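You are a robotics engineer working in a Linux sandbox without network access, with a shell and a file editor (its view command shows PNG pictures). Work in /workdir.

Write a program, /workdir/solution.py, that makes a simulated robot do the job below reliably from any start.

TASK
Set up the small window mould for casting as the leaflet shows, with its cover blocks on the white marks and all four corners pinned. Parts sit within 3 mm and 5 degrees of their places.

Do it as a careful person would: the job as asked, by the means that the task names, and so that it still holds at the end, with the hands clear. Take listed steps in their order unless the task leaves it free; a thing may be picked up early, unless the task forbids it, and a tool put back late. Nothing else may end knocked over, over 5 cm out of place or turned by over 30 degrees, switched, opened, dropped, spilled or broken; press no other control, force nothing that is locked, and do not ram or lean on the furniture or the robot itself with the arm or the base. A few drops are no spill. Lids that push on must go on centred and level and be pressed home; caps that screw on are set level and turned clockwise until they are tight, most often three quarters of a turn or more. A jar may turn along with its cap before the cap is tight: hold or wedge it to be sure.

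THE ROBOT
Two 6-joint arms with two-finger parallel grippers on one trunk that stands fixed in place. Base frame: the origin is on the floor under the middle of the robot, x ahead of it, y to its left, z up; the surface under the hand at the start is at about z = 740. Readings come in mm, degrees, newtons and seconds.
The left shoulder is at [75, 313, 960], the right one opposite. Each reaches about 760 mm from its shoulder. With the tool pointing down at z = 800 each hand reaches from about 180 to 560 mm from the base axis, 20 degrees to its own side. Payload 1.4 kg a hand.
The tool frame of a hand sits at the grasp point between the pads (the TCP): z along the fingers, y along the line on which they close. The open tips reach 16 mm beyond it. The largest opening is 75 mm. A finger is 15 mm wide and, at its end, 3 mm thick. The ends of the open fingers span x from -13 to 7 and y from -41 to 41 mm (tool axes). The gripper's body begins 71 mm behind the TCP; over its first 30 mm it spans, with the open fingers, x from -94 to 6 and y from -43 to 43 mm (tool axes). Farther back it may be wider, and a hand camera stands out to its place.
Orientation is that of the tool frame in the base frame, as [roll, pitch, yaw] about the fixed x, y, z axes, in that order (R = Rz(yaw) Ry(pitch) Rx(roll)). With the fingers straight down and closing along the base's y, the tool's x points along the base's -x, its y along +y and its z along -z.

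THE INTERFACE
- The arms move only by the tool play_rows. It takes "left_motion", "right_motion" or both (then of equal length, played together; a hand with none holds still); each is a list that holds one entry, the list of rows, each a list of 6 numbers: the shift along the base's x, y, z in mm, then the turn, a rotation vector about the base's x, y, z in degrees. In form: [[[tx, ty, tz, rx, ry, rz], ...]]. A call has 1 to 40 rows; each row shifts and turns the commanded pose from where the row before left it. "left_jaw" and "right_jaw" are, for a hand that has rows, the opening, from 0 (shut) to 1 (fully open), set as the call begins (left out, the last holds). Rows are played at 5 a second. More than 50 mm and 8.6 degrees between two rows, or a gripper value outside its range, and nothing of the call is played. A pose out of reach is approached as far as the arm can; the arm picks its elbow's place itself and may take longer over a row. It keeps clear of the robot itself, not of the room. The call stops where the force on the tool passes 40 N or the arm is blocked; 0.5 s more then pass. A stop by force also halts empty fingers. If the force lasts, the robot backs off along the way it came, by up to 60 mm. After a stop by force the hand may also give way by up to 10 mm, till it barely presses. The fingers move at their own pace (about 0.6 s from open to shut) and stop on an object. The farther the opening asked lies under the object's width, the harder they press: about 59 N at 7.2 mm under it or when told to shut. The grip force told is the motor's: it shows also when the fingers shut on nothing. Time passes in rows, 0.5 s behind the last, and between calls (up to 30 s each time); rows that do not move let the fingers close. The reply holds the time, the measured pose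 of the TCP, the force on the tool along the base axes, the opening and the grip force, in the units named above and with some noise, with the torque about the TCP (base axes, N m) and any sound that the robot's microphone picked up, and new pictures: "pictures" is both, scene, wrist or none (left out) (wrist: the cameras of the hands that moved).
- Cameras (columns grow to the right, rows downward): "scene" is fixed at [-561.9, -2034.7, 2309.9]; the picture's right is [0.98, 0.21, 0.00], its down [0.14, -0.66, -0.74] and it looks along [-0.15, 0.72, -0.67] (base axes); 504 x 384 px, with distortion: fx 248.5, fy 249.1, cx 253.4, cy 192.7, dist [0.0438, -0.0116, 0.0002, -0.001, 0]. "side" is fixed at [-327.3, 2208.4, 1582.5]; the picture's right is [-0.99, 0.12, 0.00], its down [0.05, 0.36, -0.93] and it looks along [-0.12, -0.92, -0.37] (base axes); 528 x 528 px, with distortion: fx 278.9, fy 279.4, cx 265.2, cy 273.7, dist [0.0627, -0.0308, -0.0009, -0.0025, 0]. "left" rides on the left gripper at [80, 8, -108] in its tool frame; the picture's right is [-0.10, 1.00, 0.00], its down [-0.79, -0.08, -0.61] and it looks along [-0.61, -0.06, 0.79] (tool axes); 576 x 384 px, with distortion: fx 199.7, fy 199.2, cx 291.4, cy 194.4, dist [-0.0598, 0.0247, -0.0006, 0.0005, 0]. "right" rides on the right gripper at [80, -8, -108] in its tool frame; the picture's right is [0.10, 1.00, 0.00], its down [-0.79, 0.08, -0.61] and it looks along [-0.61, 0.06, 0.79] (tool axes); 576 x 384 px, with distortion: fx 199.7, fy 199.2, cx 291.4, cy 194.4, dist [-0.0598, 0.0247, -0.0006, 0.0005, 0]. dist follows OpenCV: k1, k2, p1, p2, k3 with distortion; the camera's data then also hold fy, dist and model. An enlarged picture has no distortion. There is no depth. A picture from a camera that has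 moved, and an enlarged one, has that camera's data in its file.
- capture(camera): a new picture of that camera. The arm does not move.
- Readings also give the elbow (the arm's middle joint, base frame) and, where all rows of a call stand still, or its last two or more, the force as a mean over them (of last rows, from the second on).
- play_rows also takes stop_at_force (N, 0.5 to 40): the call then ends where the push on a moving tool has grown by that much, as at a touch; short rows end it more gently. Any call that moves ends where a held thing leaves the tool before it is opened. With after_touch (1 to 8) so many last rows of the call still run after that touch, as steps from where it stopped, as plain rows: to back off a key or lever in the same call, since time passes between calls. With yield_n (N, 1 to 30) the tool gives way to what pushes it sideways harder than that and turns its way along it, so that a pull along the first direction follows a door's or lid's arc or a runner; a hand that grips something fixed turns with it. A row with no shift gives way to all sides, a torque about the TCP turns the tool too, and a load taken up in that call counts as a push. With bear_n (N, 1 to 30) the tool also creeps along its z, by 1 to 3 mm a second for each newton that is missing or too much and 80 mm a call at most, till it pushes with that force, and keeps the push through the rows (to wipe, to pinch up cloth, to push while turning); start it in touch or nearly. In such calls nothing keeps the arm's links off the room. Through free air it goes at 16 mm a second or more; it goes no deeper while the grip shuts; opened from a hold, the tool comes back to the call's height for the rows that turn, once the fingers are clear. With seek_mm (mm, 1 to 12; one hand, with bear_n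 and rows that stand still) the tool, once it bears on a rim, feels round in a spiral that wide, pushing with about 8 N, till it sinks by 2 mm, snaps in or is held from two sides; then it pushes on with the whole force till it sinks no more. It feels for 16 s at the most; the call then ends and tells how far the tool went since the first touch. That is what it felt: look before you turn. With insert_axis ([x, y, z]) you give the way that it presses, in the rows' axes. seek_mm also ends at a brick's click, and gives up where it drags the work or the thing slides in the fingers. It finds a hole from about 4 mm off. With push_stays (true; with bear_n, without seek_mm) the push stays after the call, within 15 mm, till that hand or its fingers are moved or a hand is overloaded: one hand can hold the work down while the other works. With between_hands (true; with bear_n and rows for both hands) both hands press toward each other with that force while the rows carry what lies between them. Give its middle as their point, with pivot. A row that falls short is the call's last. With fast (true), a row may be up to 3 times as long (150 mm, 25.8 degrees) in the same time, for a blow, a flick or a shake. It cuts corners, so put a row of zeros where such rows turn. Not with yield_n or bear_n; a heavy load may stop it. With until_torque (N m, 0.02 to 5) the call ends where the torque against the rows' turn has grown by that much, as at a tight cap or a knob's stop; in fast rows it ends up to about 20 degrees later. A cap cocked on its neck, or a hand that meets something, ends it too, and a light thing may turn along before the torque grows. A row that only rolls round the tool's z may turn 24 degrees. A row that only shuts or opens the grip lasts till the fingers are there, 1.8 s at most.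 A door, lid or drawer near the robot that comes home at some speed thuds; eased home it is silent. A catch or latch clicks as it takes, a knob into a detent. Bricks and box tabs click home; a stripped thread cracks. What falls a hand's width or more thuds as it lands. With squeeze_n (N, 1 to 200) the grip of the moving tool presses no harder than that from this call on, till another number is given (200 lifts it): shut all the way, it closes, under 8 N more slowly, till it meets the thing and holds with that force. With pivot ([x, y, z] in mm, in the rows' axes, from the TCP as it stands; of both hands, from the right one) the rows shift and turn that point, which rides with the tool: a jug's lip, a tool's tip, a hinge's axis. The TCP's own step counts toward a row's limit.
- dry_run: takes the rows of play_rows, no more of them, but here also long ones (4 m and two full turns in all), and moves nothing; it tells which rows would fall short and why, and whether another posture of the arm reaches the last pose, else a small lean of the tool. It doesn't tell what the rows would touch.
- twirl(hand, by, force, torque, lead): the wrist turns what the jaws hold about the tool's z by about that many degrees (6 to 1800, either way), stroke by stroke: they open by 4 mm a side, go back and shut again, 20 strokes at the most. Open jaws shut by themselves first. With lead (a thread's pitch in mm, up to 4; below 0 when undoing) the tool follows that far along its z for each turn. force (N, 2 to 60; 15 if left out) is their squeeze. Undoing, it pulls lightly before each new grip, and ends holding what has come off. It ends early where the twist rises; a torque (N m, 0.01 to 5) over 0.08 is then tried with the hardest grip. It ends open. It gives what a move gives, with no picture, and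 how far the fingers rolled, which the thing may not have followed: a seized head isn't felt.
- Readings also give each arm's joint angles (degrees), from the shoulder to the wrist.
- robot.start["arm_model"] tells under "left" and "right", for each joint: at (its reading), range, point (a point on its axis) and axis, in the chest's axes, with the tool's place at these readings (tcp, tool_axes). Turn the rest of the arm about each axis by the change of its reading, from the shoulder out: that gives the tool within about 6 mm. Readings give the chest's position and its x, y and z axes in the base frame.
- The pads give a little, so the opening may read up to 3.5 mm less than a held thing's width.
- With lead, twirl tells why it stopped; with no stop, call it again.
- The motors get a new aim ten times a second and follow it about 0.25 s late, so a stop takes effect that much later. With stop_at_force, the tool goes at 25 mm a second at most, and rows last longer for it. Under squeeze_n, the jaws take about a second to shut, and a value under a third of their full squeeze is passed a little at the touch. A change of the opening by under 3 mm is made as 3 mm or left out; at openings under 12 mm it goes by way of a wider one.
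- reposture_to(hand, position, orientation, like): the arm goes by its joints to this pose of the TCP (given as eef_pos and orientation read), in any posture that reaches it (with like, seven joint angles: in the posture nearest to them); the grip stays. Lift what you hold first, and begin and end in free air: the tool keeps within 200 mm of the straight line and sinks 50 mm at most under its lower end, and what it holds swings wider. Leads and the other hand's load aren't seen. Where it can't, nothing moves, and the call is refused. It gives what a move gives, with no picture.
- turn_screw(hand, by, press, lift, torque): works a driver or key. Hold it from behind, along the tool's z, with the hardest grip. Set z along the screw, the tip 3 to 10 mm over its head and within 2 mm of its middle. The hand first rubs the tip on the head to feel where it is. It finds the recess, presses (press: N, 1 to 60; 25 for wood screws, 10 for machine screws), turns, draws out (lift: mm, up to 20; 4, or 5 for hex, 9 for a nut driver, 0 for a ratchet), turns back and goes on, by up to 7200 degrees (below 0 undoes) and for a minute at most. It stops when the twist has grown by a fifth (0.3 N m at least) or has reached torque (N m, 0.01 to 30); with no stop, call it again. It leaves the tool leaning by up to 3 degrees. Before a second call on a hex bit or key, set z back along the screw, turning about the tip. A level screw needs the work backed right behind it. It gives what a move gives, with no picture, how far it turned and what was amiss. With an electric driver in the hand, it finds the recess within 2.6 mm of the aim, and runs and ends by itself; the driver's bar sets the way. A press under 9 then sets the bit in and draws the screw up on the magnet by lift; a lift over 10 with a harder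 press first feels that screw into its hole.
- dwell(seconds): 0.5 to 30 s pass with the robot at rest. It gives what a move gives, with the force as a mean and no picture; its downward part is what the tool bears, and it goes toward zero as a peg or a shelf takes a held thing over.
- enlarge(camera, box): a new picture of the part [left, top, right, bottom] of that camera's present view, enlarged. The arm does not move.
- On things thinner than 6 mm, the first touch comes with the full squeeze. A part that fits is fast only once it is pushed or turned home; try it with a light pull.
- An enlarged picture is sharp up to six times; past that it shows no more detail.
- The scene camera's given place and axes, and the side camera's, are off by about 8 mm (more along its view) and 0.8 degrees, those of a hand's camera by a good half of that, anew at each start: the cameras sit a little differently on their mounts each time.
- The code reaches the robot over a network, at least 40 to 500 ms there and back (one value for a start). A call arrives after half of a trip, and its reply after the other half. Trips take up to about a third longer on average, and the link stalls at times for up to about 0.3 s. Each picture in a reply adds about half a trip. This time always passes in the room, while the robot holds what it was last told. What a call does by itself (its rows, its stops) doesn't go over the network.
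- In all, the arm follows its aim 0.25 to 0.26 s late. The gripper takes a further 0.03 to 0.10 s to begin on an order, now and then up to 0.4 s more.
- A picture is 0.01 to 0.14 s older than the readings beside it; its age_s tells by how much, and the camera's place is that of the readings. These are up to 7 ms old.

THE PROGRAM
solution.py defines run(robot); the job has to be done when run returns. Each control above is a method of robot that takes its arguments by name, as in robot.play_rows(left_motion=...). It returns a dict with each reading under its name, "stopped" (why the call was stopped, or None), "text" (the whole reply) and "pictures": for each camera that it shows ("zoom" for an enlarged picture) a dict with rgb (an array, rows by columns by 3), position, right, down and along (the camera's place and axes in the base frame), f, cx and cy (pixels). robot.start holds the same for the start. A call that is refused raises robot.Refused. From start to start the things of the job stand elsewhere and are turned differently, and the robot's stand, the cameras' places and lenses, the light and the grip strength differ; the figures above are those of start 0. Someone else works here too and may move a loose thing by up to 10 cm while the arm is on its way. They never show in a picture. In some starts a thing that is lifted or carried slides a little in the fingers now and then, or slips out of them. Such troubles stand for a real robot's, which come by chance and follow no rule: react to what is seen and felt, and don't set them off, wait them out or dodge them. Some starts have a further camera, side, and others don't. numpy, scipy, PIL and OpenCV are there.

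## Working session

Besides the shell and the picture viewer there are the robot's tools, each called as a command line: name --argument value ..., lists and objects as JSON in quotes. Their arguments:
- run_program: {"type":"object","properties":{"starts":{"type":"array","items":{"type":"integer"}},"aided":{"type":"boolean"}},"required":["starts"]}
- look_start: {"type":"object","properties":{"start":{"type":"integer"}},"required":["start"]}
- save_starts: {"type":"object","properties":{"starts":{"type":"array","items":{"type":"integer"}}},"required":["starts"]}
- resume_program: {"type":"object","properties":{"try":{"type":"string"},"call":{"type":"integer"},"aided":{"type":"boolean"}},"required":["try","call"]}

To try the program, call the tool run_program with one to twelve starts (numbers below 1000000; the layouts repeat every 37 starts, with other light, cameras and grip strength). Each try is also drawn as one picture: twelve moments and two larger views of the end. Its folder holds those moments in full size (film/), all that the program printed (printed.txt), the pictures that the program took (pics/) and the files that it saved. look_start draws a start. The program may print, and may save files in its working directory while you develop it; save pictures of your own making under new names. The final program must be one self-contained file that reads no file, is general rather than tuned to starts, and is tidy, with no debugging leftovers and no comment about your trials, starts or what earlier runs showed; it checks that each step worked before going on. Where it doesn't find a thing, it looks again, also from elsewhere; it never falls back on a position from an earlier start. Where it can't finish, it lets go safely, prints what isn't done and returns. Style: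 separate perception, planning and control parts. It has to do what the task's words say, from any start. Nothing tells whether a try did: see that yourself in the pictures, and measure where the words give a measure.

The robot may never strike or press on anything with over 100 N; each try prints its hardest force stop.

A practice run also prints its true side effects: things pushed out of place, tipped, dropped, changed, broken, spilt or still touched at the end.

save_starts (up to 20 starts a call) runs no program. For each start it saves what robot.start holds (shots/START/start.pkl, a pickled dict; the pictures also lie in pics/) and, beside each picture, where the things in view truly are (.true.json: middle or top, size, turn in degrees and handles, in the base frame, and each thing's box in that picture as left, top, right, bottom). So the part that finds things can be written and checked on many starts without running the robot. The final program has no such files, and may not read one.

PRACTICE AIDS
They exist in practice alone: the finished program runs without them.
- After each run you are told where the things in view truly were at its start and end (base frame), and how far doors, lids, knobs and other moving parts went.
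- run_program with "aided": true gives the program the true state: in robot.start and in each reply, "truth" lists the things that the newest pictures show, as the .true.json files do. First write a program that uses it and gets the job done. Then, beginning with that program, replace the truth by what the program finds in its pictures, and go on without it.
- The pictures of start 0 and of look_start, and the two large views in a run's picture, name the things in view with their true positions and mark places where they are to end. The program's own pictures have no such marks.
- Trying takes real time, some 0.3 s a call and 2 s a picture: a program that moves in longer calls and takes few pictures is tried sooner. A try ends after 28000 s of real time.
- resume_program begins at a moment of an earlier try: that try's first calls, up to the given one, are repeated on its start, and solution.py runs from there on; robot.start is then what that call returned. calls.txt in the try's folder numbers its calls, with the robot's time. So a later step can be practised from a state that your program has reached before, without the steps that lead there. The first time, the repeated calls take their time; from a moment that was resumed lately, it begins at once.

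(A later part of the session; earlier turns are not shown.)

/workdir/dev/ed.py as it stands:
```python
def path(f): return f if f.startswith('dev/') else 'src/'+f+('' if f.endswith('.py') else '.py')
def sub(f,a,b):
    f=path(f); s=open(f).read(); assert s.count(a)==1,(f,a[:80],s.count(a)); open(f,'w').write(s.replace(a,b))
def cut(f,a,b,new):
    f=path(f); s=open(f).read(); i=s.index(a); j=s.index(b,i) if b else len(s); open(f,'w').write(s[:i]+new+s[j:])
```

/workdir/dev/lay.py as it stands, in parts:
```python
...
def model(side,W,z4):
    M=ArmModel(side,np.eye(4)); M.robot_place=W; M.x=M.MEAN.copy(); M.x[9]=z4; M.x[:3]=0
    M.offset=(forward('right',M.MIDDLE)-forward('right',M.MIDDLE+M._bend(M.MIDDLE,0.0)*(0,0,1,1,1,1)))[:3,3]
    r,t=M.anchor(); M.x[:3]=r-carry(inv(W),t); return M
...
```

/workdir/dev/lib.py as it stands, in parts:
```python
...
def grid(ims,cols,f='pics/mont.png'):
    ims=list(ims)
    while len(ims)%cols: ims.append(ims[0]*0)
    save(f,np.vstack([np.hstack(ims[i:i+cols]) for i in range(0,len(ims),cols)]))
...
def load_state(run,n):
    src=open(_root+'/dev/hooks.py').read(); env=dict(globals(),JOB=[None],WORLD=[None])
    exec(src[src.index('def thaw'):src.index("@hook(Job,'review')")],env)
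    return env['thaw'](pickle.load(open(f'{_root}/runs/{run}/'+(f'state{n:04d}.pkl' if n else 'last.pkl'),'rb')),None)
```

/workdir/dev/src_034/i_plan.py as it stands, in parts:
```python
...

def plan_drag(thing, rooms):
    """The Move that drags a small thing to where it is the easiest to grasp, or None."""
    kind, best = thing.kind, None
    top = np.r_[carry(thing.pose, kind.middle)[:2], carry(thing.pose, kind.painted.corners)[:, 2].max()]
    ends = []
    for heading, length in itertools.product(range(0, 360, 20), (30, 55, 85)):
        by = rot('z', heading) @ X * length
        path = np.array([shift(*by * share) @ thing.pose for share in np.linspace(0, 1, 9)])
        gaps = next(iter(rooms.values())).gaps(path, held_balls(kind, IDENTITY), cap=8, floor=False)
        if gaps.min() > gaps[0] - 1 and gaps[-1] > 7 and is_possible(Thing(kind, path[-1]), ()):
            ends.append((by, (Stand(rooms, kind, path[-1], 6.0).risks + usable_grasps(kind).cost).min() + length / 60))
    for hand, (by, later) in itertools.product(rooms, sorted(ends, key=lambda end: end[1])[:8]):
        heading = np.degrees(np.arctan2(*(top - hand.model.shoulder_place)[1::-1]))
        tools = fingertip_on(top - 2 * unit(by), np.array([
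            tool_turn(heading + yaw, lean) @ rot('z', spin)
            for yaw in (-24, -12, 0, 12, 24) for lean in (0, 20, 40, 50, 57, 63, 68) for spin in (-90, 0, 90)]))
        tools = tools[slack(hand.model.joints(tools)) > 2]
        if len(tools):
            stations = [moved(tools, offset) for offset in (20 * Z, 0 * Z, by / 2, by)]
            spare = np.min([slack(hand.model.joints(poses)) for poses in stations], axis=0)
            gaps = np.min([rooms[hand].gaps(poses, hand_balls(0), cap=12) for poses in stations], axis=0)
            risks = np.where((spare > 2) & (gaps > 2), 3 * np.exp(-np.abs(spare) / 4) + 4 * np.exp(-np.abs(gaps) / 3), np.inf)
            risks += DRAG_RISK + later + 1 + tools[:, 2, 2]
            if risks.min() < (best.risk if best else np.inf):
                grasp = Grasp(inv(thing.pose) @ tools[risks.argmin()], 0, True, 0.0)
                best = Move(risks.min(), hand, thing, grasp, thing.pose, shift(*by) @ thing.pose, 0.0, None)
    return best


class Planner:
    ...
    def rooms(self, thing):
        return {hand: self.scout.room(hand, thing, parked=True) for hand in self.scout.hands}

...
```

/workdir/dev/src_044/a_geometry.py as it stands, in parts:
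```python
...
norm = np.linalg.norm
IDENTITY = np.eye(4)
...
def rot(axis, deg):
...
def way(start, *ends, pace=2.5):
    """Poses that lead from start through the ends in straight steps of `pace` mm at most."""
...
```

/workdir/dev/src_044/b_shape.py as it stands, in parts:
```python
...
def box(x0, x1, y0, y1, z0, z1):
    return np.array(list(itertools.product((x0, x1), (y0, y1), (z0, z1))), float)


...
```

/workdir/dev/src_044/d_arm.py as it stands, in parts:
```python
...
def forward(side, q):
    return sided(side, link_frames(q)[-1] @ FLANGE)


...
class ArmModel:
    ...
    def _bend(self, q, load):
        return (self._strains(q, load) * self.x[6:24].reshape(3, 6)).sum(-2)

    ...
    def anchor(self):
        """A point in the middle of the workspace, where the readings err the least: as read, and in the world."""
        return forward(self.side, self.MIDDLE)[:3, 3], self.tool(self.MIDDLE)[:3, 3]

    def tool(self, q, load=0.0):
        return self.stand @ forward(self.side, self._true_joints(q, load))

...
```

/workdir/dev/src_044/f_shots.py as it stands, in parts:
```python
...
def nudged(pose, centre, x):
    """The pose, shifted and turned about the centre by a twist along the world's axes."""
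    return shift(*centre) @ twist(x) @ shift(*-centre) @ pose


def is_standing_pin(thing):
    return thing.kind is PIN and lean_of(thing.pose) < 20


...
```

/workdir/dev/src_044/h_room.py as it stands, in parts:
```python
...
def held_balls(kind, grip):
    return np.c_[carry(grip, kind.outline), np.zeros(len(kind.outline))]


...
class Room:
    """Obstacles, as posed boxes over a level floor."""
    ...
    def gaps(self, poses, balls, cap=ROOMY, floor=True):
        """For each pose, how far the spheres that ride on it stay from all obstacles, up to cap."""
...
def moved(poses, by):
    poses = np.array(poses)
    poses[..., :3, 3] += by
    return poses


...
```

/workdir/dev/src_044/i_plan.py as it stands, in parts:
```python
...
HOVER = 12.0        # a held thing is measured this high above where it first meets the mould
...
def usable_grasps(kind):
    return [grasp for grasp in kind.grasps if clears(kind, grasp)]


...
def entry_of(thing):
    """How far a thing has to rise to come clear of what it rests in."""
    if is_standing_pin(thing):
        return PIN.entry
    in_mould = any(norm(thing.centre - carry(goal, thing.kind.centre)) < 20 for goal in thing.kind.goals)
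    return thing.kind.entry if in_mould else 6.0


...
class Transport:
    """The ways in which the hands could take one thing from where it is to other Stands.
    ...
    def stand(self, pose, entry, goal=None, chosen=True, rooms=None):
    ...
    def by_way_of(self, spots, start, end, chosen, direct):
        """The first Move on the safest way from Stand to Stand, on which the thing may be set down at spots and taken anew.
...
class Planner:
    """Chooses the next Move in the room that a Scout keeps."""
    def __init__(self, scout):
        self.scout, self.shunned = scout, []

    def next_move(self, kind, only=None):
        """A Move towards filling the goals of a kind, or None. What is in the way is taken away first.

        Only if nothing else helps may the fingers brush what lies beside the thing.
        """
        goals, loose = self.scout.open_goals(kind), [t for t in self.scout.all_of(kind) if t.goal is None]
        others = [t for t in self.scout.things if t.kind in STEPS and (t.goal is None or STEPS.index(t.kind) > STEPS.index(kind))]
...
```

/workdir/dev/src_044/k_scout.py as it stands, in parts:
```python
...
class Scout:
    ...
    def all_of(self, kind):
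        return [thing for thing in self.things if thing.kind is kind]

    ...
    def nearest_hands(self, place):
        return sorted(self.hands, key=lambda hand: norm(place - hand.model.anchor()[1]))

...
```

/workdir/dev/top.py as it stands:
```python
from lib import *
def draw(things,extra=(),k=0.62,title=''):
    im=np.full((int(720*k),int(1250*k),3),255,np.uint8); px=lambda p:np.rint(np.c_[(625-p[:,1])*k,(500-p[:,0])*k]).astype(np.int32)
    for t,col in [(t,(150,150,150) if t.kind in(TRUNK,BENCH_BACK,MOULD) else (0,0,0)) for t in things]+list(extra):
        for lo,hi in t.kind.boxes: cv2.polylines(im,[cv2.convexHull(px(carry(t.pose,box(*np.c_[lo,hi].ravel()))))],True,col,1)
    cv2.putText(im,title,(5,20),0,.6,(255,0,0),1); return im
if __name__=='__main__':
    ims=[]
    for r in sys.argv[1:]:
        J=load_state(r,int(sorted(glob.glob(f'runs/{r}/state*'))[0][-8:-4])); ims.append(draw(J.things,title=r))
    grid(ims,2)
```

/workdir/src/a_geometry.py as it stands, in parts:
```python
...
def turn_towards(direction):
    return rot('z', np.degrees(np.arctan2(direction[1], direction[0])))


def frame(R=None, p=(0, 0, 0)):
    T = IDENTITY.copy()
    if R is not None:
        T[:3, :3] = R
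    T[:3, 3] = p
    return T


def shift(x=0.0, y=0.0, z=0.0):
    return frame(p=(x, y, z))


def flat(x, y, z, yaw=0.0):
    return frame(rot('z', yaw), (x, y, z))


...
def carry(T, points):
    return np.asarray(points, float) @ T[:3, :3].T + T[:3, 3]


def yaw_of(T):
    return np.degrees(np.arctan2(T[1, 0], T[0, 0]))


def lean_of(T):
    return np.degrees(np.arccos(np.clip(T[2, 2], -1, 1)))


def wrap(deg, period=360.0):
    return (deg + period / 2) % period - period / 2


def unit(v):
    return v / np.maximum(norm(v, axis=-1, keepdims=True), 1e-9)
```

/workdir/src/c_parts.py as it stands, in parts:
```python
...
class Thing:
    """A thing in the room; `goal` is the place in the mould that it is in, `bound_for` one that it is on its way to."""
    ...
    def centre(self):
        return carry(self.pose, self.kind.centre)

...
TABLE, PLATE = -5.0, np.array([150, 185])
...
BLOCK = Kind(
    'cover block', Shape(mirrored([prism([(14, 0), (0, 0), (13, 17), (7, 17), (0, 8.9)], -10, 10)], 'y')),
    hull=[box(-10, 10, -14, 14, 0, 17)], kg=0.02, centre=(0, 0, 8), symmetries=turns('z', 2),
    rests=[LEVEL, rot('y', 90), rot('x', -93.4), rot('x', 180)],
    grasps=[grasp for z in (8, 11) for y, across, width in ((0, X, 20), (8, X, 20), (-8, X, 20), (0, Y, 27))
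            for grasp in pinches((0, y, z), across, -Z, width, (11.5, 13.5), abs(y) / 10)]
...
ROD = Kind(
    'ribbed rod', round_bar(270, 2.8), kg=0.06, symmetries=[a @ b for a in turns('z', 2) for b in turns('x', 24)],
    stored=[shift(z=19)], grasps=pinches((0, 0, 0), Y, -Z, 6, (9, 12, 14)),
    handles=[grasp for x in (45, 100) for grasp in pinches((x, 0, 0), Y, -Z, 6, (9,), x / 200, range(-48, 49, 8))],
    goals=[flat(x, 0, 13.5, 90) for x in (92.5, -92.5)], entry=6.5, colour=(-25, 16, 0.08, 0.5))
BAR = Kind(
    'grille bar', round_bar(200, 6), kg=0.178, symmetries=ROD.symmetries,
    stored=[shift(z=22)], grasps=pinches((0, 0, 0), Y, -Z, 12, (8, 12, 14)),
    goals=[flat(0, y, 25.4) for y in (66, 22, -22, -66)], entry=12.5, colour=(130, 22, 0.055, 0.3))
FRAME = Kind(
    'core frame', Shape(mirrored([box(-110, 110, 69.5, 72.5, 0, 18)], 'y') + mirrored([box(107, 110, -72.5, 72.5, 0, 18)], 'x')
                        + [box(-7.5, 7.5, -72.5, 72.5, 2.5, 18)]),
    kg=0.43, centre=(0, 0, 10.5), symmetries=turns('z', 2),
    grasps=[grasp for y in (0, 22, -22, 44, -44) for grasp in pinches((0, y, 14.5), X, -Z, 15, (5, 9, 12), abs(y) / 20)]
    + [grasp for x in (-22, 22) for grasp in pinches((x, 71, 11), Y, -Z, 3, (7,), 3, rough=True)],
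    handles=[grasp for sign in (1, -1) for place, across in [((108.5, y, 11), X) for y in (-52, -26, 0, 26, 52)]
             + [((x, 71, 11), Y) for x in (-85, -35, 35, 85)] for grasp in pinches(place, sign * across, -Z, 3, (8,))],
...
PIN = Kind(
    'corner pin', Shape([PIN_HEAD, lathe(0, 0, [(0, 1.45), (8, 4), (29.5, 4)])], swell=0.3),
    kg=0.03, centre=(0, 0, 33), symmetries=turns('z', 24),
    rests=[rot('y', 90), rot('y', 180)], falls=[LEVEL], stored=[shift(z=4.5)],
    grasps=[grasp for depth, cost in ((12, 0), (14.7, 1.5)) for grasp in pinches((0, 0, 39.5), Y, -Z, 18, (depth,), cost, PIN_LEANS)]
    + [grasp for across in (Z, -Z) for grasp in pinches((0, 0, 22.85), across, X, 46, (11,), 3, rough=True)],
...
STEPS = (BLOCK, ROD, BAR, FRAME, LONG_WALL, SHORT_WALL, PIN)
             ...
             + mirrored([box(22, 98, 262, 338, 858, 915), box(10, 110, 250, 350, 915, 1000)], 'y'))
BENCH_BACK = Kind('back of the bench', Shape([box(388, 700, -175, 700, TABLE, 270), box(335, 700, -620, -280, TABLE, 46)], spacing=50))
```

```bash
cd /workdir; cat dev/hooks.py; cat dev/p1.py; cat src/a_geometry.py | sed -n 1,108p
```

```text
import pickle,contextlib,time,traceback,sys
cv2.setNumThreads(1); np.set_printoptions(precision=1,suppress=True,linewidth=200)
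WALL=collections.Counter(); DATA=[]; JOB=[None]; SPY=[None]; WORLD=[None]
TN={'cover block':'cover block','ribbed rod':'ribbed rod','grille bar':'short grille bar','core frame':'core frame','long wall':'long mould wall','short wall':'short mould wall','corner pin':'corner pin','bar rest':'bar rest','pin block':'pin block'}
def pack(p): return {k:(cv2.imencode('.jpg',np.ascontiguousarray(v[:,:,::-1]),[1,97])[1] if k=='rgb' else v) for k,v in p.items()}
class Spy:
    def __init__(s,r): s.r=r; s.start=r.start; s.Refused=r.Refused; s.n=0; s.t=0; s.pics=[]; s.truth=r.start.get('truth'); s.world(s.truth)
    def world(s,truth):
        for t in truth or []:
            if t['name']=='mould pallet' and WORLD[0] is None: WORLD[0]=inv(flat(*t['centre'][:2],745,wrap(t['yaw']+90,180)))
    def __getattr__(s,name):
        def call(**k):
            w=time.time(); out=getattr(s.r,name)(**k); key=name+'P'*bool(k.get('pictures')); WALL[key]+=time.time()-w; WALL['n'+key]+=1; s.n+=1; s.t=out.get('t',s.t)
            if out.get('stopped'): print('STOP',s.n,out['stopped'])
            for l in out['text'].split('\n'):
                if 'out of reach' in l or 'short by' in l: print('SHORTROW',s.n,l[:400],[(h,out[h+'_eef_pos'],out[h+'_joint angles']) for h in SIDES if l.startswith(h)])
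            snd=[l for l in out['text'].split('\n') if 'sound' in l.lower() or 'heard' in l.lower()]
            if snd: print('SOUND',s.n,snd)
            if k.get('pictures'): s.pics=[]; s.truth=out.get('truth'); s.world(s.truth)
            s.pics+=list((out.get('pictures') or {}).values()); s.last=out
            return out
        return call
def terr(thing):
    T=[t for t in SPY[0].truth or [] if t['name']==TN.get(thing.kind.name)]
    if not T or WORLD[0] is None: return ''
    c=carry(thing.pose,(thing.kind.shape.corners.min(0)+thing.kind.shape.corners.max(0))/2)
    t=min(T,key=lambda t:norm(carry(WORLD[0],t['centre'])-c)); return f" err{c-carry(WORLD[0],t['centre'])} yaw{wrap(yaw_of(thing.pose)-t['yaw']-yaw_of(WORLD[0]),180):.0f} tilt{t['tilt']}"
def state(): return [(t.kind.name,t.pose,t.goal is not None) for t in JOB[0].things]
def hook(owner,name):
    def deco(f):
        old=getattr(owner,name) if owner else globals()[name]
        new=lambda *a,**k: f(old,*a,**k)
        setattr(owner,name,new) if owner else globals().__setitem__(name,new)
    return deco
@hook(Hand,'shoot')
def _(old,self,focus=()):
    shot=old(self,focus); shot.n=self.robot.n
    shot.rec=dict(n=self.robot.n,side=self.side,q=self.q,opening=self.opening,pics=[pack(p) for p in self.robot.pics],truth=self.robot.truth,camera0=shot.camera,cov0=shot.cov,seat=self.model.seat,
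                  held=self.held and (self.held.kind.name,self.grip),things=state(),measures=[])
    DATA.append(shot.rec); return shot
CALLS=[]
@hook(Hand,'_read')
def _(old,self,reply):
    out=old(self,reply)
    if hasattr(self,'aim'): CALLS.append(dict(n=self.robot.n,side=self.side,by=[f.name for f in traceback.extract_stack(limit=9) if f.name not in('_','<lambda>')],q=self.q,aim=backward(self.side,self.aim),bias=self.bias,load=self.load(self.q),tool=self.tool,force=reply[self.side+'_wrist_force'],opening=self.opening))
    return out
ROUTES=[]
@hook(Hand,'travel')
def _(old,self,qs,gaps,rest=3): ROUTES.append(dict(n=self.robot.n,side=self.side,tools=self.tools(qs).astype(np.float32),gaps=gaps,held=self.held and self.held.kind.name)); return old(self,qs,gaps,rest)
@hook(Scout,'__init__')
def _(old,self,robot): JOB[0]=self; old(self,robot)
@hook(Scout,'look')
def _(old,self,hand,focus=()):
    shot=old(self,hand,focus); shot.rec.update(camera=shot.camera,cov=shot.cov,fixed=shot.fixed,hands=[(p,m) for _,p,m in shot.hands],things=state())
    if self.is_bare: print(f'    look {shot.n} {hand.side[0]} '+(f"fix{untwist(inv(shot.rec['camera0'])@shot.camera)}" if shot.fixed else 'free'))
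    return shot
@hook(None,'measure')
def _(old,shot,thing,things,cov,starts=None):
    before,c0=thing.pose,thing.centre; cam=shot.camera; scov=shot.cov; fit,cov2=old(shot,thing,things,cov,starts)
    shot.rec['measures'].append(dict(index=things.index(thing),before=before,after=thing.pose,cov=cov,starts=starts,camera=cam,camera2=shot.camera,scov=scov))
    print(f'      measure n{fit.count} sup{fit.support:.2f} sc{fit.score:.0f} d{np.r_[thing.centre-c0,step(before,thing.pose)[3:]]} sig{np.sqrt(np.diag(cov2))[:3]} cam{carry(shot.camera@inv(cam),c0)-c0}'+terr(thing)); return fit,cov2
@hook(Hand,'settle')
def _(old,self,*a,**k):
    n=self.robot.n; miss=old(self,*a,**k); print(f'    settle {self.robot.n} x{self.robot.n-n} {miss}'); return miss
@hook(None,'find_things')
def _(old,chart,kind,things,count,fallen=False,phantoms=()):
    F=old(chart,kind,things,count,fallen,phantoms)
    print(f'  stock {kind.name}',[(*t.centre[:2].round(),*np.round(t.dev,2)) for t in F].__repr__().replace('np.float64','').replace('np.float32',''),'FALLEN' if fallen else '' if len(F)>=count else 'SHORT'); return F
@hook(Scout,'identify')
def _(old,self,thing):
    try: old(self,thing)
    except Missing: print(f'  IDENT {SPY[0].n} no {thing.kind.name} at {thing.centre.round()}'); raise
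    print(f'  IDENT {SPY[0].n} {thing.kind.name} at {thing.centre.round()} z-axis {thing.pose[:3,2]}'+terr(thing))
@hook(Worker,'carry_out')
def _(old,self,m):
    f=lambda P:f"{carry(P,m.thing.kind.centre)[:2].round()} lean{180-lean_of(P@m.grasp.tool):.0f}"
    print(f'MOVE {SPY[0].n} {m.thing.kind.name} {m.hand.side} risk{m.risk:.1f} {f(m.start)} -> {f(m.end)} '+('goal' if m.goal is not None else 'handover' if m.onward else 'stage')+f' grip{carry(inv(m.grasp.tool),m.thing.kind.centre)} askew{int(m.grasp.rough)}'); old(self,m)
    m=m.onward or m
    print(f'  CHECK {SPY[0].n} off {m.thing.centre-carry(m.end,m.thing.kind.centre)}',np.array(m.thing.misfit(m.end)))
@hook(Worker,'pick')
def _(old,self,m): old(self,m); print(f'  picked {SPY[0].n} opening {m.hand.opening}')
@hook(Worker,'lower')
def _(old,self,hand,tools,press):
    ok=old(self,hand,tools,press); print(f'  lower {SPY[0].n} {ok} {step(tools[-1],hand.tools(hand.q,hand.weight if press else 0))}'); return ok
@hook(Job,'judge')
def _(old,self,thing,goal,strict):
    ok=old(self,thing,goal,strict)
    if not ok and not self.move or self.move and self.move.thing is not thing: print(f'REVIEW {SPY[0].n} {thing.kind.name} {ok} {thing.centre-carry(goal,thing.kind.centre)}',np.array(thing.misfit(goal)))
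    return ok
KINDS={k.name:k for k in STEPS+(RACK,PIN_BLOCK,MOULD,TRUNK,BENCH_BACK)}
def freeze(J):
    gi=lambda t,g:None if g is None else [x is g for x in t.kind.goals].index(True)
    return dict(n=SPY[0].n,world=WORLD[0],things=[(t.kind.name,t.pose,gi(t,t.goal),gi(t,t.bound_for)) for t in J.things],bare=J.is_bare and J.is_bare.args,
        lost=[(t.kind.name,t.pose) for t in J.lost],doubtful=[J.things.index(t) for t in J.doubtful if t in J.things],
        hands=[{**{k:v for k,v in h.__dict__.items() if k not in('robot','model','held')},'model':dict(h.model.__dict__,sightings=list(h.model.sightings)),'held':h.held and J.things.index(h.held)} for h in J.hands],
        rest={k:v for k,v in J.__dict__.items() if k in('rng','floor')})
def thaw(S,robot):
    J=Job.__new__(Job); J.__dict__.update(S['rest']); JOB[0]=J; WORLD[0]=S['world']; J.things=[]; J.hands=[]; J.robot=robot
    for n,P,g,*b in S['things']:
        t=Thing(KINDS[n],P); t.goal,t.bound_for=(None if x is None else t.kind.goals[x] for x in (g,(b or [None])[0])); J.things.append(t)
    J.trunk,J.mould=J.things[:2]; J.is_bare=S['bare'] and functools.partial(look_up,*S['bare'])
    J.planner,J.move,J.setbacks,J.phantoms=Planner(J),None,collections.Counter(),[]; J.lost=[Thing(KINDS[n],P) for n,P in S.get('lost',[])]; J.doubtful=[J.things[i] for i in S.get('doubtful',[])]
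    for d in S['hands']:
        h=Hand.__new__(Hand); h.halts=0; h.__dict__.update(d); h.robot=robot; h.model=ArmModel.__new__(ArmModel); h.model.__dict__.update(d['model']); h.model.offset=d['model'].get('offset',np.zeros(3)); 'offset' in d['model'] or [h.model.refit() for _ in range(3)]; h.held=d['held'] and J.things[d['held']]; J.hands.append(h)
    return J
@hook(Job,'review')
def _(old,self):
    pickle.dump(freeze(self),open(f'state{SPY[0].n:04d}.pkl','wb')); print(f'STATE {SPY[0].n} cpu {time.process_time():.0f}')
    if sum(self.setbacks.values())>DEV_SETBACKS or SPY[0].n>DEV_CALLS: raise RuntimeError('dev limit')
    return old(self)
@hook(Job,'free_hands')
def _(old,self):
    if any(h.held or h.adrift for h in self.hands): print('RECOVER',SPY[0].n,[(h.held and h.held.kind.name,h.adrift,h.opening) for h in self.hands])
    old(self)
DEV_SETBACKS=12; DEV_CALLS=1900
_run=run; PROFILE=False
def run(robot):
    import cProfile; prof=cProfile.Profile(time.process_time) if PROFILE else cProfile.Profile(); PROFILE and prof.enable()
    t0=time.process_time(); spy=SPY[0]=Spy(robot)
    with open('log.txt','w',buffering=1) as f, contextlib.redirect_stdout(f):
        try: (globals().get('experiment') or _run)(spy)
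        except Exception as e: print('EXC',repr(e),[f'{x.name}:{x.lineno}' for x in traceback.extract_tb(e.__traceback__) if x.name not in('_','<lambda>')])
        finally:
            J=JOB[0]; print('calls',spy.n,'t',spy.t,'cpu',round(time.process_time()-t0),'placed',sum(t.goal is not None for t in J.things))
            prof.disable(); prof.dump_stats('prof.out'); print('wall',{k:round(v) for k,v in WALL.items()})
            pickle.dump(freeze(J),open('last.pkl','wb'))
            pickle.dump(dict(shots=DATA,calls=CALLS,routes=ROUTES,models={h.side:h.model.__dict__ for h in J.hands},things=state(),world=WORLD[0]),open('data.pkl','wb'))
    print(''.join(open('log.txt').readlines()[-3:]))
import sys; sys.path.insert(0,'dev')
from lib import *
class FakeHand:
    STIFFNESS=Hand.STIFFNESS; held=None; q=PARKED
    def __init__(s,m): s.model=m; s.side=m.side
def fake(things,hands):
    J=Scout.__new__(Scout); J.phantoms=[]; J.things,J.hands,J.rng,J.floor,J.is_bare=things,hands,np.random.default_rng(0),TABLE,lambda f:np.ones(f.shape[:2]); return J
def simulate(things,hands,steps=None):
    J=fake(things,hands); P=Planner(J); out=[]
    for k in STEPS:
        if str(STEPS.index(k)) not in (steps or os.environ.get('K','0123456')):
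            for t,g in zip(J.all_of(k),k.goals): t.pose=g; t.goal=g
            continue
        line=k.name.split()[0][:5]+':'; t0=time.time()
        for _ in range(14):
            loose=[t for t in J.all_of(k) if t.goal is None]
            if not J.open_goals(k) or not loose: break
            m=P.next_move(k)
            if m is None:
                line+=' FAIL['+' '.join('%.0f,%.0f:%.1f'%(*t.centre[:2],Transport(J,t,[],0).awkwardness) for t in loose)+']'
                for t,g in zip(loose,J.open_goals(k)): t.pose=g; t.goal=g
                break
            lean=lambda T:180-lean_of(T@m.grasp.tool)
            line+=f' {m.hand.side[0]}{m.risk:.1f}({lean(m.start):.0f},{lean(m.end):.0f})'+('HANDOVER' if m.onward else '*' if m.grasp.rough else '')+('' if m.thing.kind is k else m.thing.kind.name)+('' if m.goal is not None else '>%.0f,%.0f'%tuple(m.end[:2,3]))
            m=m.onward or m
            m.thing.pose=m.end; m.thing.goal=m.goal
        out.append(line+(f' {time.time()-t0:.0f}s' if time.time()-t0>5 else ''))
    return out
def scene(s):
    D=pickle.load(open(RUNS[s]+'/data.pkl','rb'))
    return [Thing(KINDS[n],P) for n,P in pickle.load(open(f'dev/found{s}.pkl','rb'))],[FakeHand(m) for m in models_of(D).values()]
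if __name__=='__main__':
  for s in map(int,sys.argv[1:]): print(s,' | '.join(simulate(*scene(s))),flush=True)
"""Sets up the small window mould: cover blocks, rods, grille bars, core frame, walls, pins.

Parts: geometry and part models, perception, the arm's model, control, planning, the job.
Units are mm and degrees; poses are 4x4 matrices.
"""
import collections
import contextlib
import copy
import functools
import itertools

import cv2
import numpy as np
from scipy import ndimage
from scipy.linalg import block_diag
from scipy.sparse.csgraph import dijkstra
from scipy.spatial import ConvexHull
from scipy.spatial.transform import Rotation

inv = np.linalg.inv
norm = np.linalg.norm
IDENTITY = np.eye(4)


# ============================================================================ geometry

def rot(axis, deg):
    c, s = np.cos(np.radians(deg)), np.sin(np.radians(deg))
    if axis == 'x':
        return np.array([[1, 0, 0], [0, c, -s], [0, s, c]])
    if axis == 'y':
        return np.array([[c, 0, s], [0, 1, 0], [-s, 0, c]])
    return np.array([[c, -s, 0], [s, c, 0], [0, 0, 1]])


def turn_towards(direction):
    return rot('z', np.degrees(np.arctan2(direction[1], direction[0])))


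def frame(R=None, p=(0, 0, 0)):
    T = IDENTITY.copy()
    if R is not None:
        T[:3, :3] = R
    T[:3, 3] = p
    return T


def shift(x=0.0, y=0.0, z=0.0):
    return frame(p=(x, y, z))


def flat(x, y, z, yaw=0.0):
    return frame(rot('z', yaw), (x, y, z))


def rotvec(R):
    return np.degrees(Rotation.from_matrix(R).as_rotvec())


def twist(v):
    """The pose of a shift and a rotation vector."""
    return frame(cv2.Rodrigues(np.radians(np.asarray(v[3:6], float)))[0], v[:3])


def untwist(T):
    return np.concatenate([T[..., :3, 3], rotvec(T[..., :3, :3])], -1)


def step(A, B):
    """Shift and turn, along and about the base axes, that lead from pose A to pose B."""
    return np.r_[B[:3, 3] - A[:3, 3], rotvec(B[:3, :3] @ A[:3, :3].T)]


def stepped(A, v):
    return frame(twist(v)[:3, :3] @ A[:3, :3], A[:3, 3] + v[:3])


def way(start, *ends, pace=2.5):
    """Poses that lead from start through the ends in straight steps of `pace` mm at most."""
    poses = []
    for end in ends:
        v = step(start, end)
        count = int(max(norm(v[:3]), 4 * norm(v[3:])) / pace) + 1
        poses += [stepped(start, v * (i + 1) / count) for i in range(count)]
        start = end
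    return np.array(poses)


def carry(T, points):
    return np.asarray(points, float) @ T[:3, :3].T + T[:3, 3]


def yaw_of(T):
    return np.degrees(np.arctan2(T[1, 0], T[0, 0]))


def lean_of(T):
    return np.degrees(np.arccos(np.clip(T[2, 2], -1, 1)))


def wrap(deg, period=360.0):
    return (deg + period / 2) % period - period / 2


def unit(v):
    return v / np.maximum(norm(v, axis=-1, keepdims=True), 1e-9)
```

```bash
cd /workdir; cat > dev/ee.py <<'EOF'
from ed import *
f='src/i_plan.py'
cut(f,'def plan_drag(','# ============================================================================ planning: what to do next','''def plan_drag(scout, thing, goal, shunned):
    """A Move that drags a thing over the bench to where it can be lifted to its goal, or at least nearer; or None."""
    kind, moves = thing.kind, []
    lifts, drags = Transport(scout, thing, shunned), Transport(scout, thing, shunned, grasps=usable_grasps(kind, handles=True))
    end, start = lifts.stand(goal, kind.entry, goal), drags.stand(thing.pose, -HOVER)
    for x, y, turn in scout.rng.uniform((-130, -220, -45), (20, 220, 45), (3000, 3)) * scout.rng.uniform(0.2, 1, (3000, 1)):
        motion = shift(*thing.centre) @ flat(x, y, 0, turn) @ shift(*-thing.centre)
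        if len(moves) < 150 and slides_freely(kind, lifts.rooms[0], thing.pose, motion, 10):
            move = drags.move(start._replace(risks=0), drags.stand(thing.pose, -HOVER, None, np.isfinite(start.risks), stroke=Stroke(motion, None)))
            if np.isfinite(move.risk):
                onward = lifts.move(lifts.stand(motion @ thing.pose, entry_of(thing)), end).risk
                hope = 14 + remoteness(scout, carry(motion, thing.centre))
                moves.append(move._replace(start=move.end, risk=move.risk + min(onward, hope) + norm((x, y, 2 * turn)) / 150))
    return least_risky(moves)


class Raking:
    """Plans how a rod, held as a rake, draws in a small thing that would be hard to pick up once it is due."""

    HARD, HOPELESS = 4.5, 9.0
    GAP = 11.0      # the rod comes down this far behind the thing
    NOTCHES = [(flat(x, y, 22.3), BAR.entry) for x in (0, -30) for y in (66, 22, -22, -66)]

    def __init__(self, scout, thing):
        earlier = STEPS[:STEPS.index(thing.kind)]
        self.scout, self.thing, self.later = scout, thing, copy.copy(scout)
        self.later.things = [t for t in scout.things if t.kind not in (*earlier, thing.kind)]
        self.later.things += [Thing(kind, goal) for kind in earlier for goal in kind.goals]
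        self.needed = remoteness(scout, thing.centre) > 0 and not is_standing_pin(thing) and self.awkwardness(thing.pose) > self.HARD

    def awkwardness(self, pose):
        return min(Transport(self.later, Thing(self.thing.kind, pose)).awkwardness, self.HOPELESS)

    def burden(self, pose):
        return self.awkwardness(pose) + remoteness(self.scout, carry(pose, self.thing.kind.centre))

    def random_stroke(self):
        """A pose in which a rod has its low end behind the thing, a Stroke from there, and the risk of passing the thing by."""
        rng, middle = self.scout.rng, carry(self.thing.pose, self.thing.kind.middle)
        side, (slant, overshoot, steepness, length) = rng.choice((1, -1)), rng.uniform((5, 15, 0.15, 35), (95, 45, 1, 160))
        inward = self.scout.nearest_hands(middle)[0].model.shoulder_place - middle
        push, outward = (turn_towards(inward) @ rot('z', side * slant) @ np.diag([1, side, 1])).T[:2]
        rear = ((carry(self.thing.pose, self.thing.kind.outline) - middle) @ push).min()
        tip = (middle + outward * overshoot + push * (rear - self.GAP - 3)) * (1, 1, 0) + Z * (TABLE + 3)
        turn = turn_towards(outward) @ rot('y', np.degrees(np.arctan(steepness * 8.2 / (overshoot + 6))))
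        return frame(turn, tip) @ shift(x=-135), Stroke(shift(*length * push), self.thing), 3 * np.exp((15 - overshoot) / 7)

    def outcomes(self, stroke):
        """The two likeliest poses of the thing after a stroke, which turns it square to the rod."""
        thing, travel = self.thing, stroke.motion[:3, 3]
        push, lengthwise = unit(travel), thing.pose[:3, np.ptp(thing.kind.outline, axis=0).argmax()]
        rear, turn = (carry(thing.pose, thing.kind.outline) @ push).min(), wrap(yaw_of(turn_towards(push) @ turn_towards(lengthwise).T), 90)
        poses = [nudged(thing.pose, thing.centre, (0, 0, 0, 0, 0, by)) for by in (turn, turn - 90 * np.sign(turn))]
        return [moved(pose, travel + push * (rear - self.GAP - (carry(pose, thing.kind.outline) @ push).min())) for pose in poses]

    def plan(self, rod, shunned):
        """The best stroke with this rod, or a Move that first lays the rod out for the other hand; None if nothing helps."""
        scout, thing, offers = self.scout, self.thing, []
        ways, now = Transport(scout, rod, shunned, grasps=usable_grasps(ROD, handles=True)), self.burden(thing.pose)
        room = Room([(t.pose, t.kind.boxes) for t in scout.things if t not in (rod, thing)])
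        strokes = [(pose, stroke, toll) for pose, stroke, toll in (self.random_stroke() for _ in range(900))
                   if room.gaps(np.array([pose, *way(pose, stroke.motion @ pose, pace=15)]), held_balls(ROD, IDENTITY), 5, False).min() > 4
                   and slides_freely(thing.kind, room, thing.pose, stroke.motion, 8)]
        for pose, stroke, toll in sorted(strokes, key=lambda entry: remoteness(scout, carry(entry[1].motion, thing.centre))):
            hopeful = len(offers) < 30 and np.isfinite(ways.stand(pose, 18, rooms=(None, None), stroke=stroke).risks)
            if np.any(hopeful) and (left := np.dot((0.7, 0.3), [self.burden(pose) for pose in self.outcomes(stroke)])) < now - 1:
                end = ways.stand(pose, 18, None, hopeful, stroke=stroke)
                offers += [end._replace(risks=end.risks + 2 * left + toll)] * int(np.isfinite(end.risks).any())
        best = sorted(offers, key=lambda end: (end.risks + ways.costs).min())[:4]
        return least_risky([ways.move(ways.start, end) for end in offers] + [ways.by_way_of(self.NOTCHES, ways.start, end, True, False) for end in best])


''')
sub(f,'''def slides_freely(''','''def remoteness(scout, place):
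    """A risk that grows with how far out a place is."""
    return max(min(norm((place - hand.model.shoulder_place)[:2]) for hand in scout.hands) - 600, 0) / 20


def slides_freely(''')
sub(f,'''        self.scout, self.shunned = scout, []

    def next_move(self, kind, only=None):
        """A Move towards filling the goals of a kind, or None. What is in the way is taken away first.

        Only if nothing else helps may the fingers brush what lies beside the thing.
        """
''','''        self.scout, self.shunned, self.unrakable = scout, [], []

    def next_rake(self, due, only=None):
        """A Move towards raking in what lies too far out, or None. Blocks are raked when their turn comes, pins before the rods go in."""
        scout, kind = self.scout, {BLOCK: BLOCK, ROD: PIN}.get(due)
        rakings = [Raking(scout, thing) for thing in scout.all_of(kind) if thing.goal is None and thing not in self.unrakable]
        if kind is PIN or all(raking.needed for raking in rakings):
            rods = [t for t in scout.all_of(ROD) if t is only] or [t for t in scout.all_of(ROD) if t.goal is None]
            for raking in sorted((raking for raking in rakings if raking.needed), key=lambda raking: remoteness(scout, raking.thing.centre)):
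                move = least_risky(raking.plan(rod, self.shunned) for rod in rods)
                if move:
                    return move
                self.unrakable.append(raking.thing)
        return None

    def next_move(self, kind, only=None):
        """A Move towards filling the goals of a kind, or None. What is in the way is taken away first.

        Only if nothing else helps may the fingers brush what lies beside the thing.
        """
''')
sub('src/c_parts.py','for y in (-52, -26, 0, 26, 52)]','for y in (-60, -52, -26, 0, 26, 52, 60)]')
sub('src/c_parts.py','box(388, 700, -175, 700, TABLE, 270)','box(388, 700, -175, 350, TABLE, 270)')
sub('dev/p1.py',"class FakeHand:","class FakeHand:")
EOF
python dev/ee.py
cat > dev/rk.py <<'EOF'
# offline raking / dragging on recorded first states
import sys; sys.path.insert(0,'dev')
from p1 import *
import top
ims=[]
def with_offset(J,z4):
    for h in J.hands if z4 is not None else ():
        M=h.model; r,t=M.anchor(); M.x=M.x.copy(); M.x[9]=z4; M.offset=(forward('right',M.MIDDLE)-forward('right',M.MIDDLE+M._bend(M.MIDDLE,0.0)*(0,0,1,1,1,1)))[:3,3]
        M.robot_place=shift(*t-M.anchor()[1])@M.robot_place
def place(J,k,n=9):
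    for t,g in list(zip(J.all_of(k),k.goals))[:n]: t.pose=g; t.goal=g
def trial(J,r):
    line=f'{r} c={[round(h.model.offset[0]) for h in J.hands]}'; extra=[]; first=[Thing(t.kind,t.pose) for t in J.things]; P=Planner(J); K=os.environ.get('K','BFP')
    def rake(due,kind):
        nonlocal line
        for _ in range(8):
            t0=time.time(); m=P.next_rake(due)
            if m is None: break
            T=m.end@m.grasp.tool
            if m.stroke is None: m.thing.pose=m.end; line+=f'\n   rod {m.hand.side} to {m.end[:2,3]} r{m.risk:.0f} {time.time()-t0:.0f}s'; continue
            t=m.stroke.pushed; R=Raking(J,t); line+=f'\n   {kind.name} {t.centre[:2].round()} a{R.awkwardness(t.pose):.1f} '
            t.pose=R.outcomes(m.stroke)[0]
            line+=f'{m.hand.side} r{m.risk:.0f} len{norm(m.stroke.motion[:3,3]):.0f} lean{180-lean_of(T):.0f} tilt{np.degrees(np.arcsin(abs(m.end[2,0]))):.0f} x{m.grasp.tool[0,3]:.0f} -> {t.centre[:2].round()} a{R.awkwardness(t.pose):.1f} {time.time()-t0:.0f}s'
            extra.extend([(Thing(m.thing.kind,m.end),(255,0,0)),(Thing(m.thing.kind,m.stroke.motion@m.end),(255,170,0)),(Thing(kind,t.pose),(0,160,0))])
        for t in P.unrakable:
            if t.kind is kind: line+=f'\n   {kind.name} {t.centre[:2].round()} a{Raking(J,t).awkwardness(t.pose):.1f} NONE'
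    for t,g in zip([t for t in J.all_of(BLOCK) if not Raking(J,t).needed],BLOCK.goals): t.pose=g; t.goal=g
    if 'B' in K: rake(BLOCK,BLOCK)
    place(J,BLOCK)
    if 'P' in K: rake(ROD,PIN)
    for k in (ROD,BAR): place(J,k)
    if 'F' in K:
      for i in range(3):
        t0=time.time(); m=Planner(J).next_move(FRAME)
        if i or m is None or m.goal is None or m.risk>9: line+='\n   frame '+('NONE' if m is None else f'{m.hand.side} r{m.risk:.1f} lean{180-lean_of(m.start@m.grasp.tool):.0f} '+('DRAG' if m.stroke else 'goal' if m.goal is not None else 'stage'))+f' {time.time()-t0:.0f}s'
        if m is None or m.goal is not None: break
        m.thing.pose=m.stroke.motion@m.thing.pose if m.stroke else m.end; extra.append((Thing(FRAME,m.thing.pose),(0,0,255)))
    print(line,flush=True); return top.draw(first,extra,title=r)
if __name__=='__main__':
  for r in sys.argv[1:]:
    J=load_state(r,int(sorted(glob.glob(f'runs/{r}/state*'))[0][-8:-4])); with_offset(J,float(os.environ['Z']) if 'Z' in os.environ else None)
    ims.append(trial(J,r))
  grid(ims,2)
EOF
python dev/mk.py dev/hooks.py; export OMP_NUM_THREADS=1; (python dev/rk.py 044_start1 044_start5 044_start15 044_start19 > /tmp/a.txt 2>&1; cp pics/mont.png /tmp/m1.png) & python dev/rk.py 044_start16 044_start29 044_start32 044_start11 > /tmp/b.txt 2>&1; wait; cat /tmp/a.txt /tmp/b.txt
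```

```text
built 2820 lines
Traceback (most recent call last):
  File "/workdir/dev/rk.py", line 42, in <module>
    ims.append(trial(J,r))
               ~~~~~^^^^^
  File "/workdir/dev/rk.py", line 28, in trial
    if 'B' in K: rake(BLOCK,BLOCK)
                 ~~~~^^^^^^^^^^^^^
  File "/workdir/dev/rk.py", line 17, in rake
    t0=time.time(); m=P.next_rake(due)
                      ^^^^^^^^^^^
AttributeError: 'Planner' object has no attribute 'next_rake'. Did you mean: 'next_move'?
Traceback (most recent call last):
  File "/workdir/dev/rk.py", line 42, in <module>
    ims.append(trial(J,r))
               ~~~~~^^^^^
  File "/workdir/dev/rk.py", line 28, in trial
    if 'B' in K: rake(BLOCK,BLOCK)
                 ~~~~^^^^^^^^^^^^^
  File "/workdir/dev/rk.py", line 17, in rake
    t0=time.time(); m=P.next_rake(due)
                      ^^^^^^^^^^^
AttributeError: 'Planner' object has no attribute 'next_rake'. Did you mean: 'next_move'?Traceback (most recent call last):
  File "/workdir/dev/ee.py", line 3, in <module>
    cut(f,'def plan_drag(','# ============================================================================ planning: what to do next','''def plan_drag(scout, thing, goal, shunned):
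    ~~~^^^^^^^^^^^^^^^^^^^^^^^^^^^^^^^^^^^^^^^^^^^^^^^^^^^^^^^^^^^^^^^^^^^^^^^^^^^^^^^^^^^^^^^^^^^^^^^^^^^^^^^^^^^^^^^^^^^^^^^^^^^^^^^^^^^^^^^^^^^^^^^^^^^^^^^^^^^^^^^^^^^^^^^^^^^^^
        """A Move that drags a thing over the bench to where it can be lifted to its goal, or at least nearer; or None."""
        ^^^^^^^^^^^^^^^^^^^^^^^^^^^^^^^^^^^^^^^^^^^^^^^^^^^^^^^^^^^^^^^^^^^^^^^^^^^^^^^^^^^^^^^^^^^^^^^^^^^^^^^^^^^^^^^^^^
    ...<69 lines>...
    
    
    ''')
    ^^^^
  File "/workdir/dev/ed.py", line 5, in cut
    f=path(f); s=open(f).read(); i=s.index(a); j=s.index(b,i) if b else len(s); open(f,'w').write(s[:i]+new+s[j:])
                 ~~~~^^^
FileNotFoundError: [Errno 2] No such file or directory: 'src/src/i_plan.py'
```

```bash
cd /workdir; cat dev/ed.py; sed -i "s#'src/i_plan.py'#'i_plan.py'#; s#'src/c_parts.py'#'c_parts.py'#g; /dev\/p1.py/d" dev/ee.py; python dev/ee.py
python dev/mk.py dev/hooks.py; export OMP_NUM_THREADS=1; (python dev/rk.py 044_start1 044_start5 044_start15 044_start19 > /tmp/a.txt 2>&1; cp pics/mont.png /tmp/m1.png) & python dev/rk.py 044_start16 044_start29 044_start32 044_start11 > /tmp/b.txt 2>&1; wait; cat /tmp/a.txt /tmp/b.txt
```

```text
def path(f): return f if f.startswith('dev/') else 'src/'+f+('' if f.endswith('.py') else '.py')
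def sub(f,a,b):
    f=path(f); s=open(f).read(); assert s.count(a)==1,(f,a[:80],s.count(a)); open(f,'w').write(s.replace(a,b))
def cut(f,a,b,new):
    f=path(f); s=open(f).read(); i=s.index(a); j=s.index(b,i) if b else len(s); open(f,'w').write(s[:i]+new+s[j:])
built 2830 lines
044_start1 c=[8, -30]
   cover block [ 253. -298.] a9.0 right r8 len73 lean44 tilt8 x-2 -> [ 194. -292.] a1.5 16s
   rod right to [ 0. 22.] r30 7s
   corner pin [315. 236.] a9.0 left r26 len45 lean36 tilt12 x98 -> [285. 222.] a9.0 8s
   corner pin [347. 359.] a9.0 left r12 len104 lean63 tilt13 x98 -> [255. 366.] a2.6 17s
   corner pin [285. 222.] a9.0 NONE
   frame left r11.9 lean42 DRAG 15s
   frame left r6.7 lean36 goal 0s
044_start5 c=[0, -20]
   cover block [ 393. -232.] a9.0 right r38 len35 lean69 tilt19 x-4 -> [ 375. -246.] a9.0 5s
   cover block [ 375. -246.] a9.0 NONE
044_start15 c=[-14, 2]
   corner pin [257. 162.] a9.0 left r13 len64 lean39 tilt13 x-10 -> [216. 191.] a2.8 14s
   corner pin [317. 153.] a9.0 left r16 len113 lean57 tilt18 x102 -> [218. 119.] a2.8 19s
   rod right to [-30. -22.] r30 16s
   corner pin [330. 298.] a9.0 left r26 len77 lean59 tilt20 x46 -> [272. 338.] a4.1 19s
   frame left r9.2 lean42 goal 9s
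044_start19 c=[-6, -16]
   corner pin [334. 303.] a9.0 left r20 len72 lean45 tilt8 x101 -> [276. 321.] a4.7 19s
   corner pin [276. 321.] a4.7 NONE
044_start16 c=[1, 6]
   cover block [ 288. -267.] a9.0 right r8 len157 lean59 tilt11 x0 -> [ 145. -257.] a1.4 17s
   corner pin [319. 151.] a9.0 left r17 len151 lean43 tilt15 x103 -> [201.  74.] a3.0 11s
   frame NONE 8s
044_start29 c=[-4, 4]
   corner pin [308. 213.] a9.0 right r25 len51 lean58 tilt15 x102 -> [306. 254.] a5.9 18s
   corner pin [315. 136.] a9.0 right r18 len81 lean69 tilt16 x7 -> [253. 166.] a1.9 18s
   corner pin [290. 298.] a9.0 NONE
   corner pin [306. 254.] a5.9 NONE
   frame right r10.1 lean42 DRAG 7s
   frame right r4.7 lean42 goal 0s
044_start32 c=[22, -2]
   cover block [ 284. -173.] a9.0 right r7 len90 lean46 tilt9 x-0 -> [ 207. -164.] a1.4 18s
   rod right to [ 0. 22.] r20 21s
   corner pin [345. 193.] a9.0 left r16 len101 lean61 tilt11 x100 -> [257. 189.] a2.6 21s
   frame left r13.1 lean42 DRAG 21s
   frame left r8.1 lean42 goal 7s
044_start11 c=[-5, -16]
   cover block [ 344. -203.] a9.0 right r8 len148 lean46 tilt8 x100 -> [ 244. -294.] a1.5 17s
```

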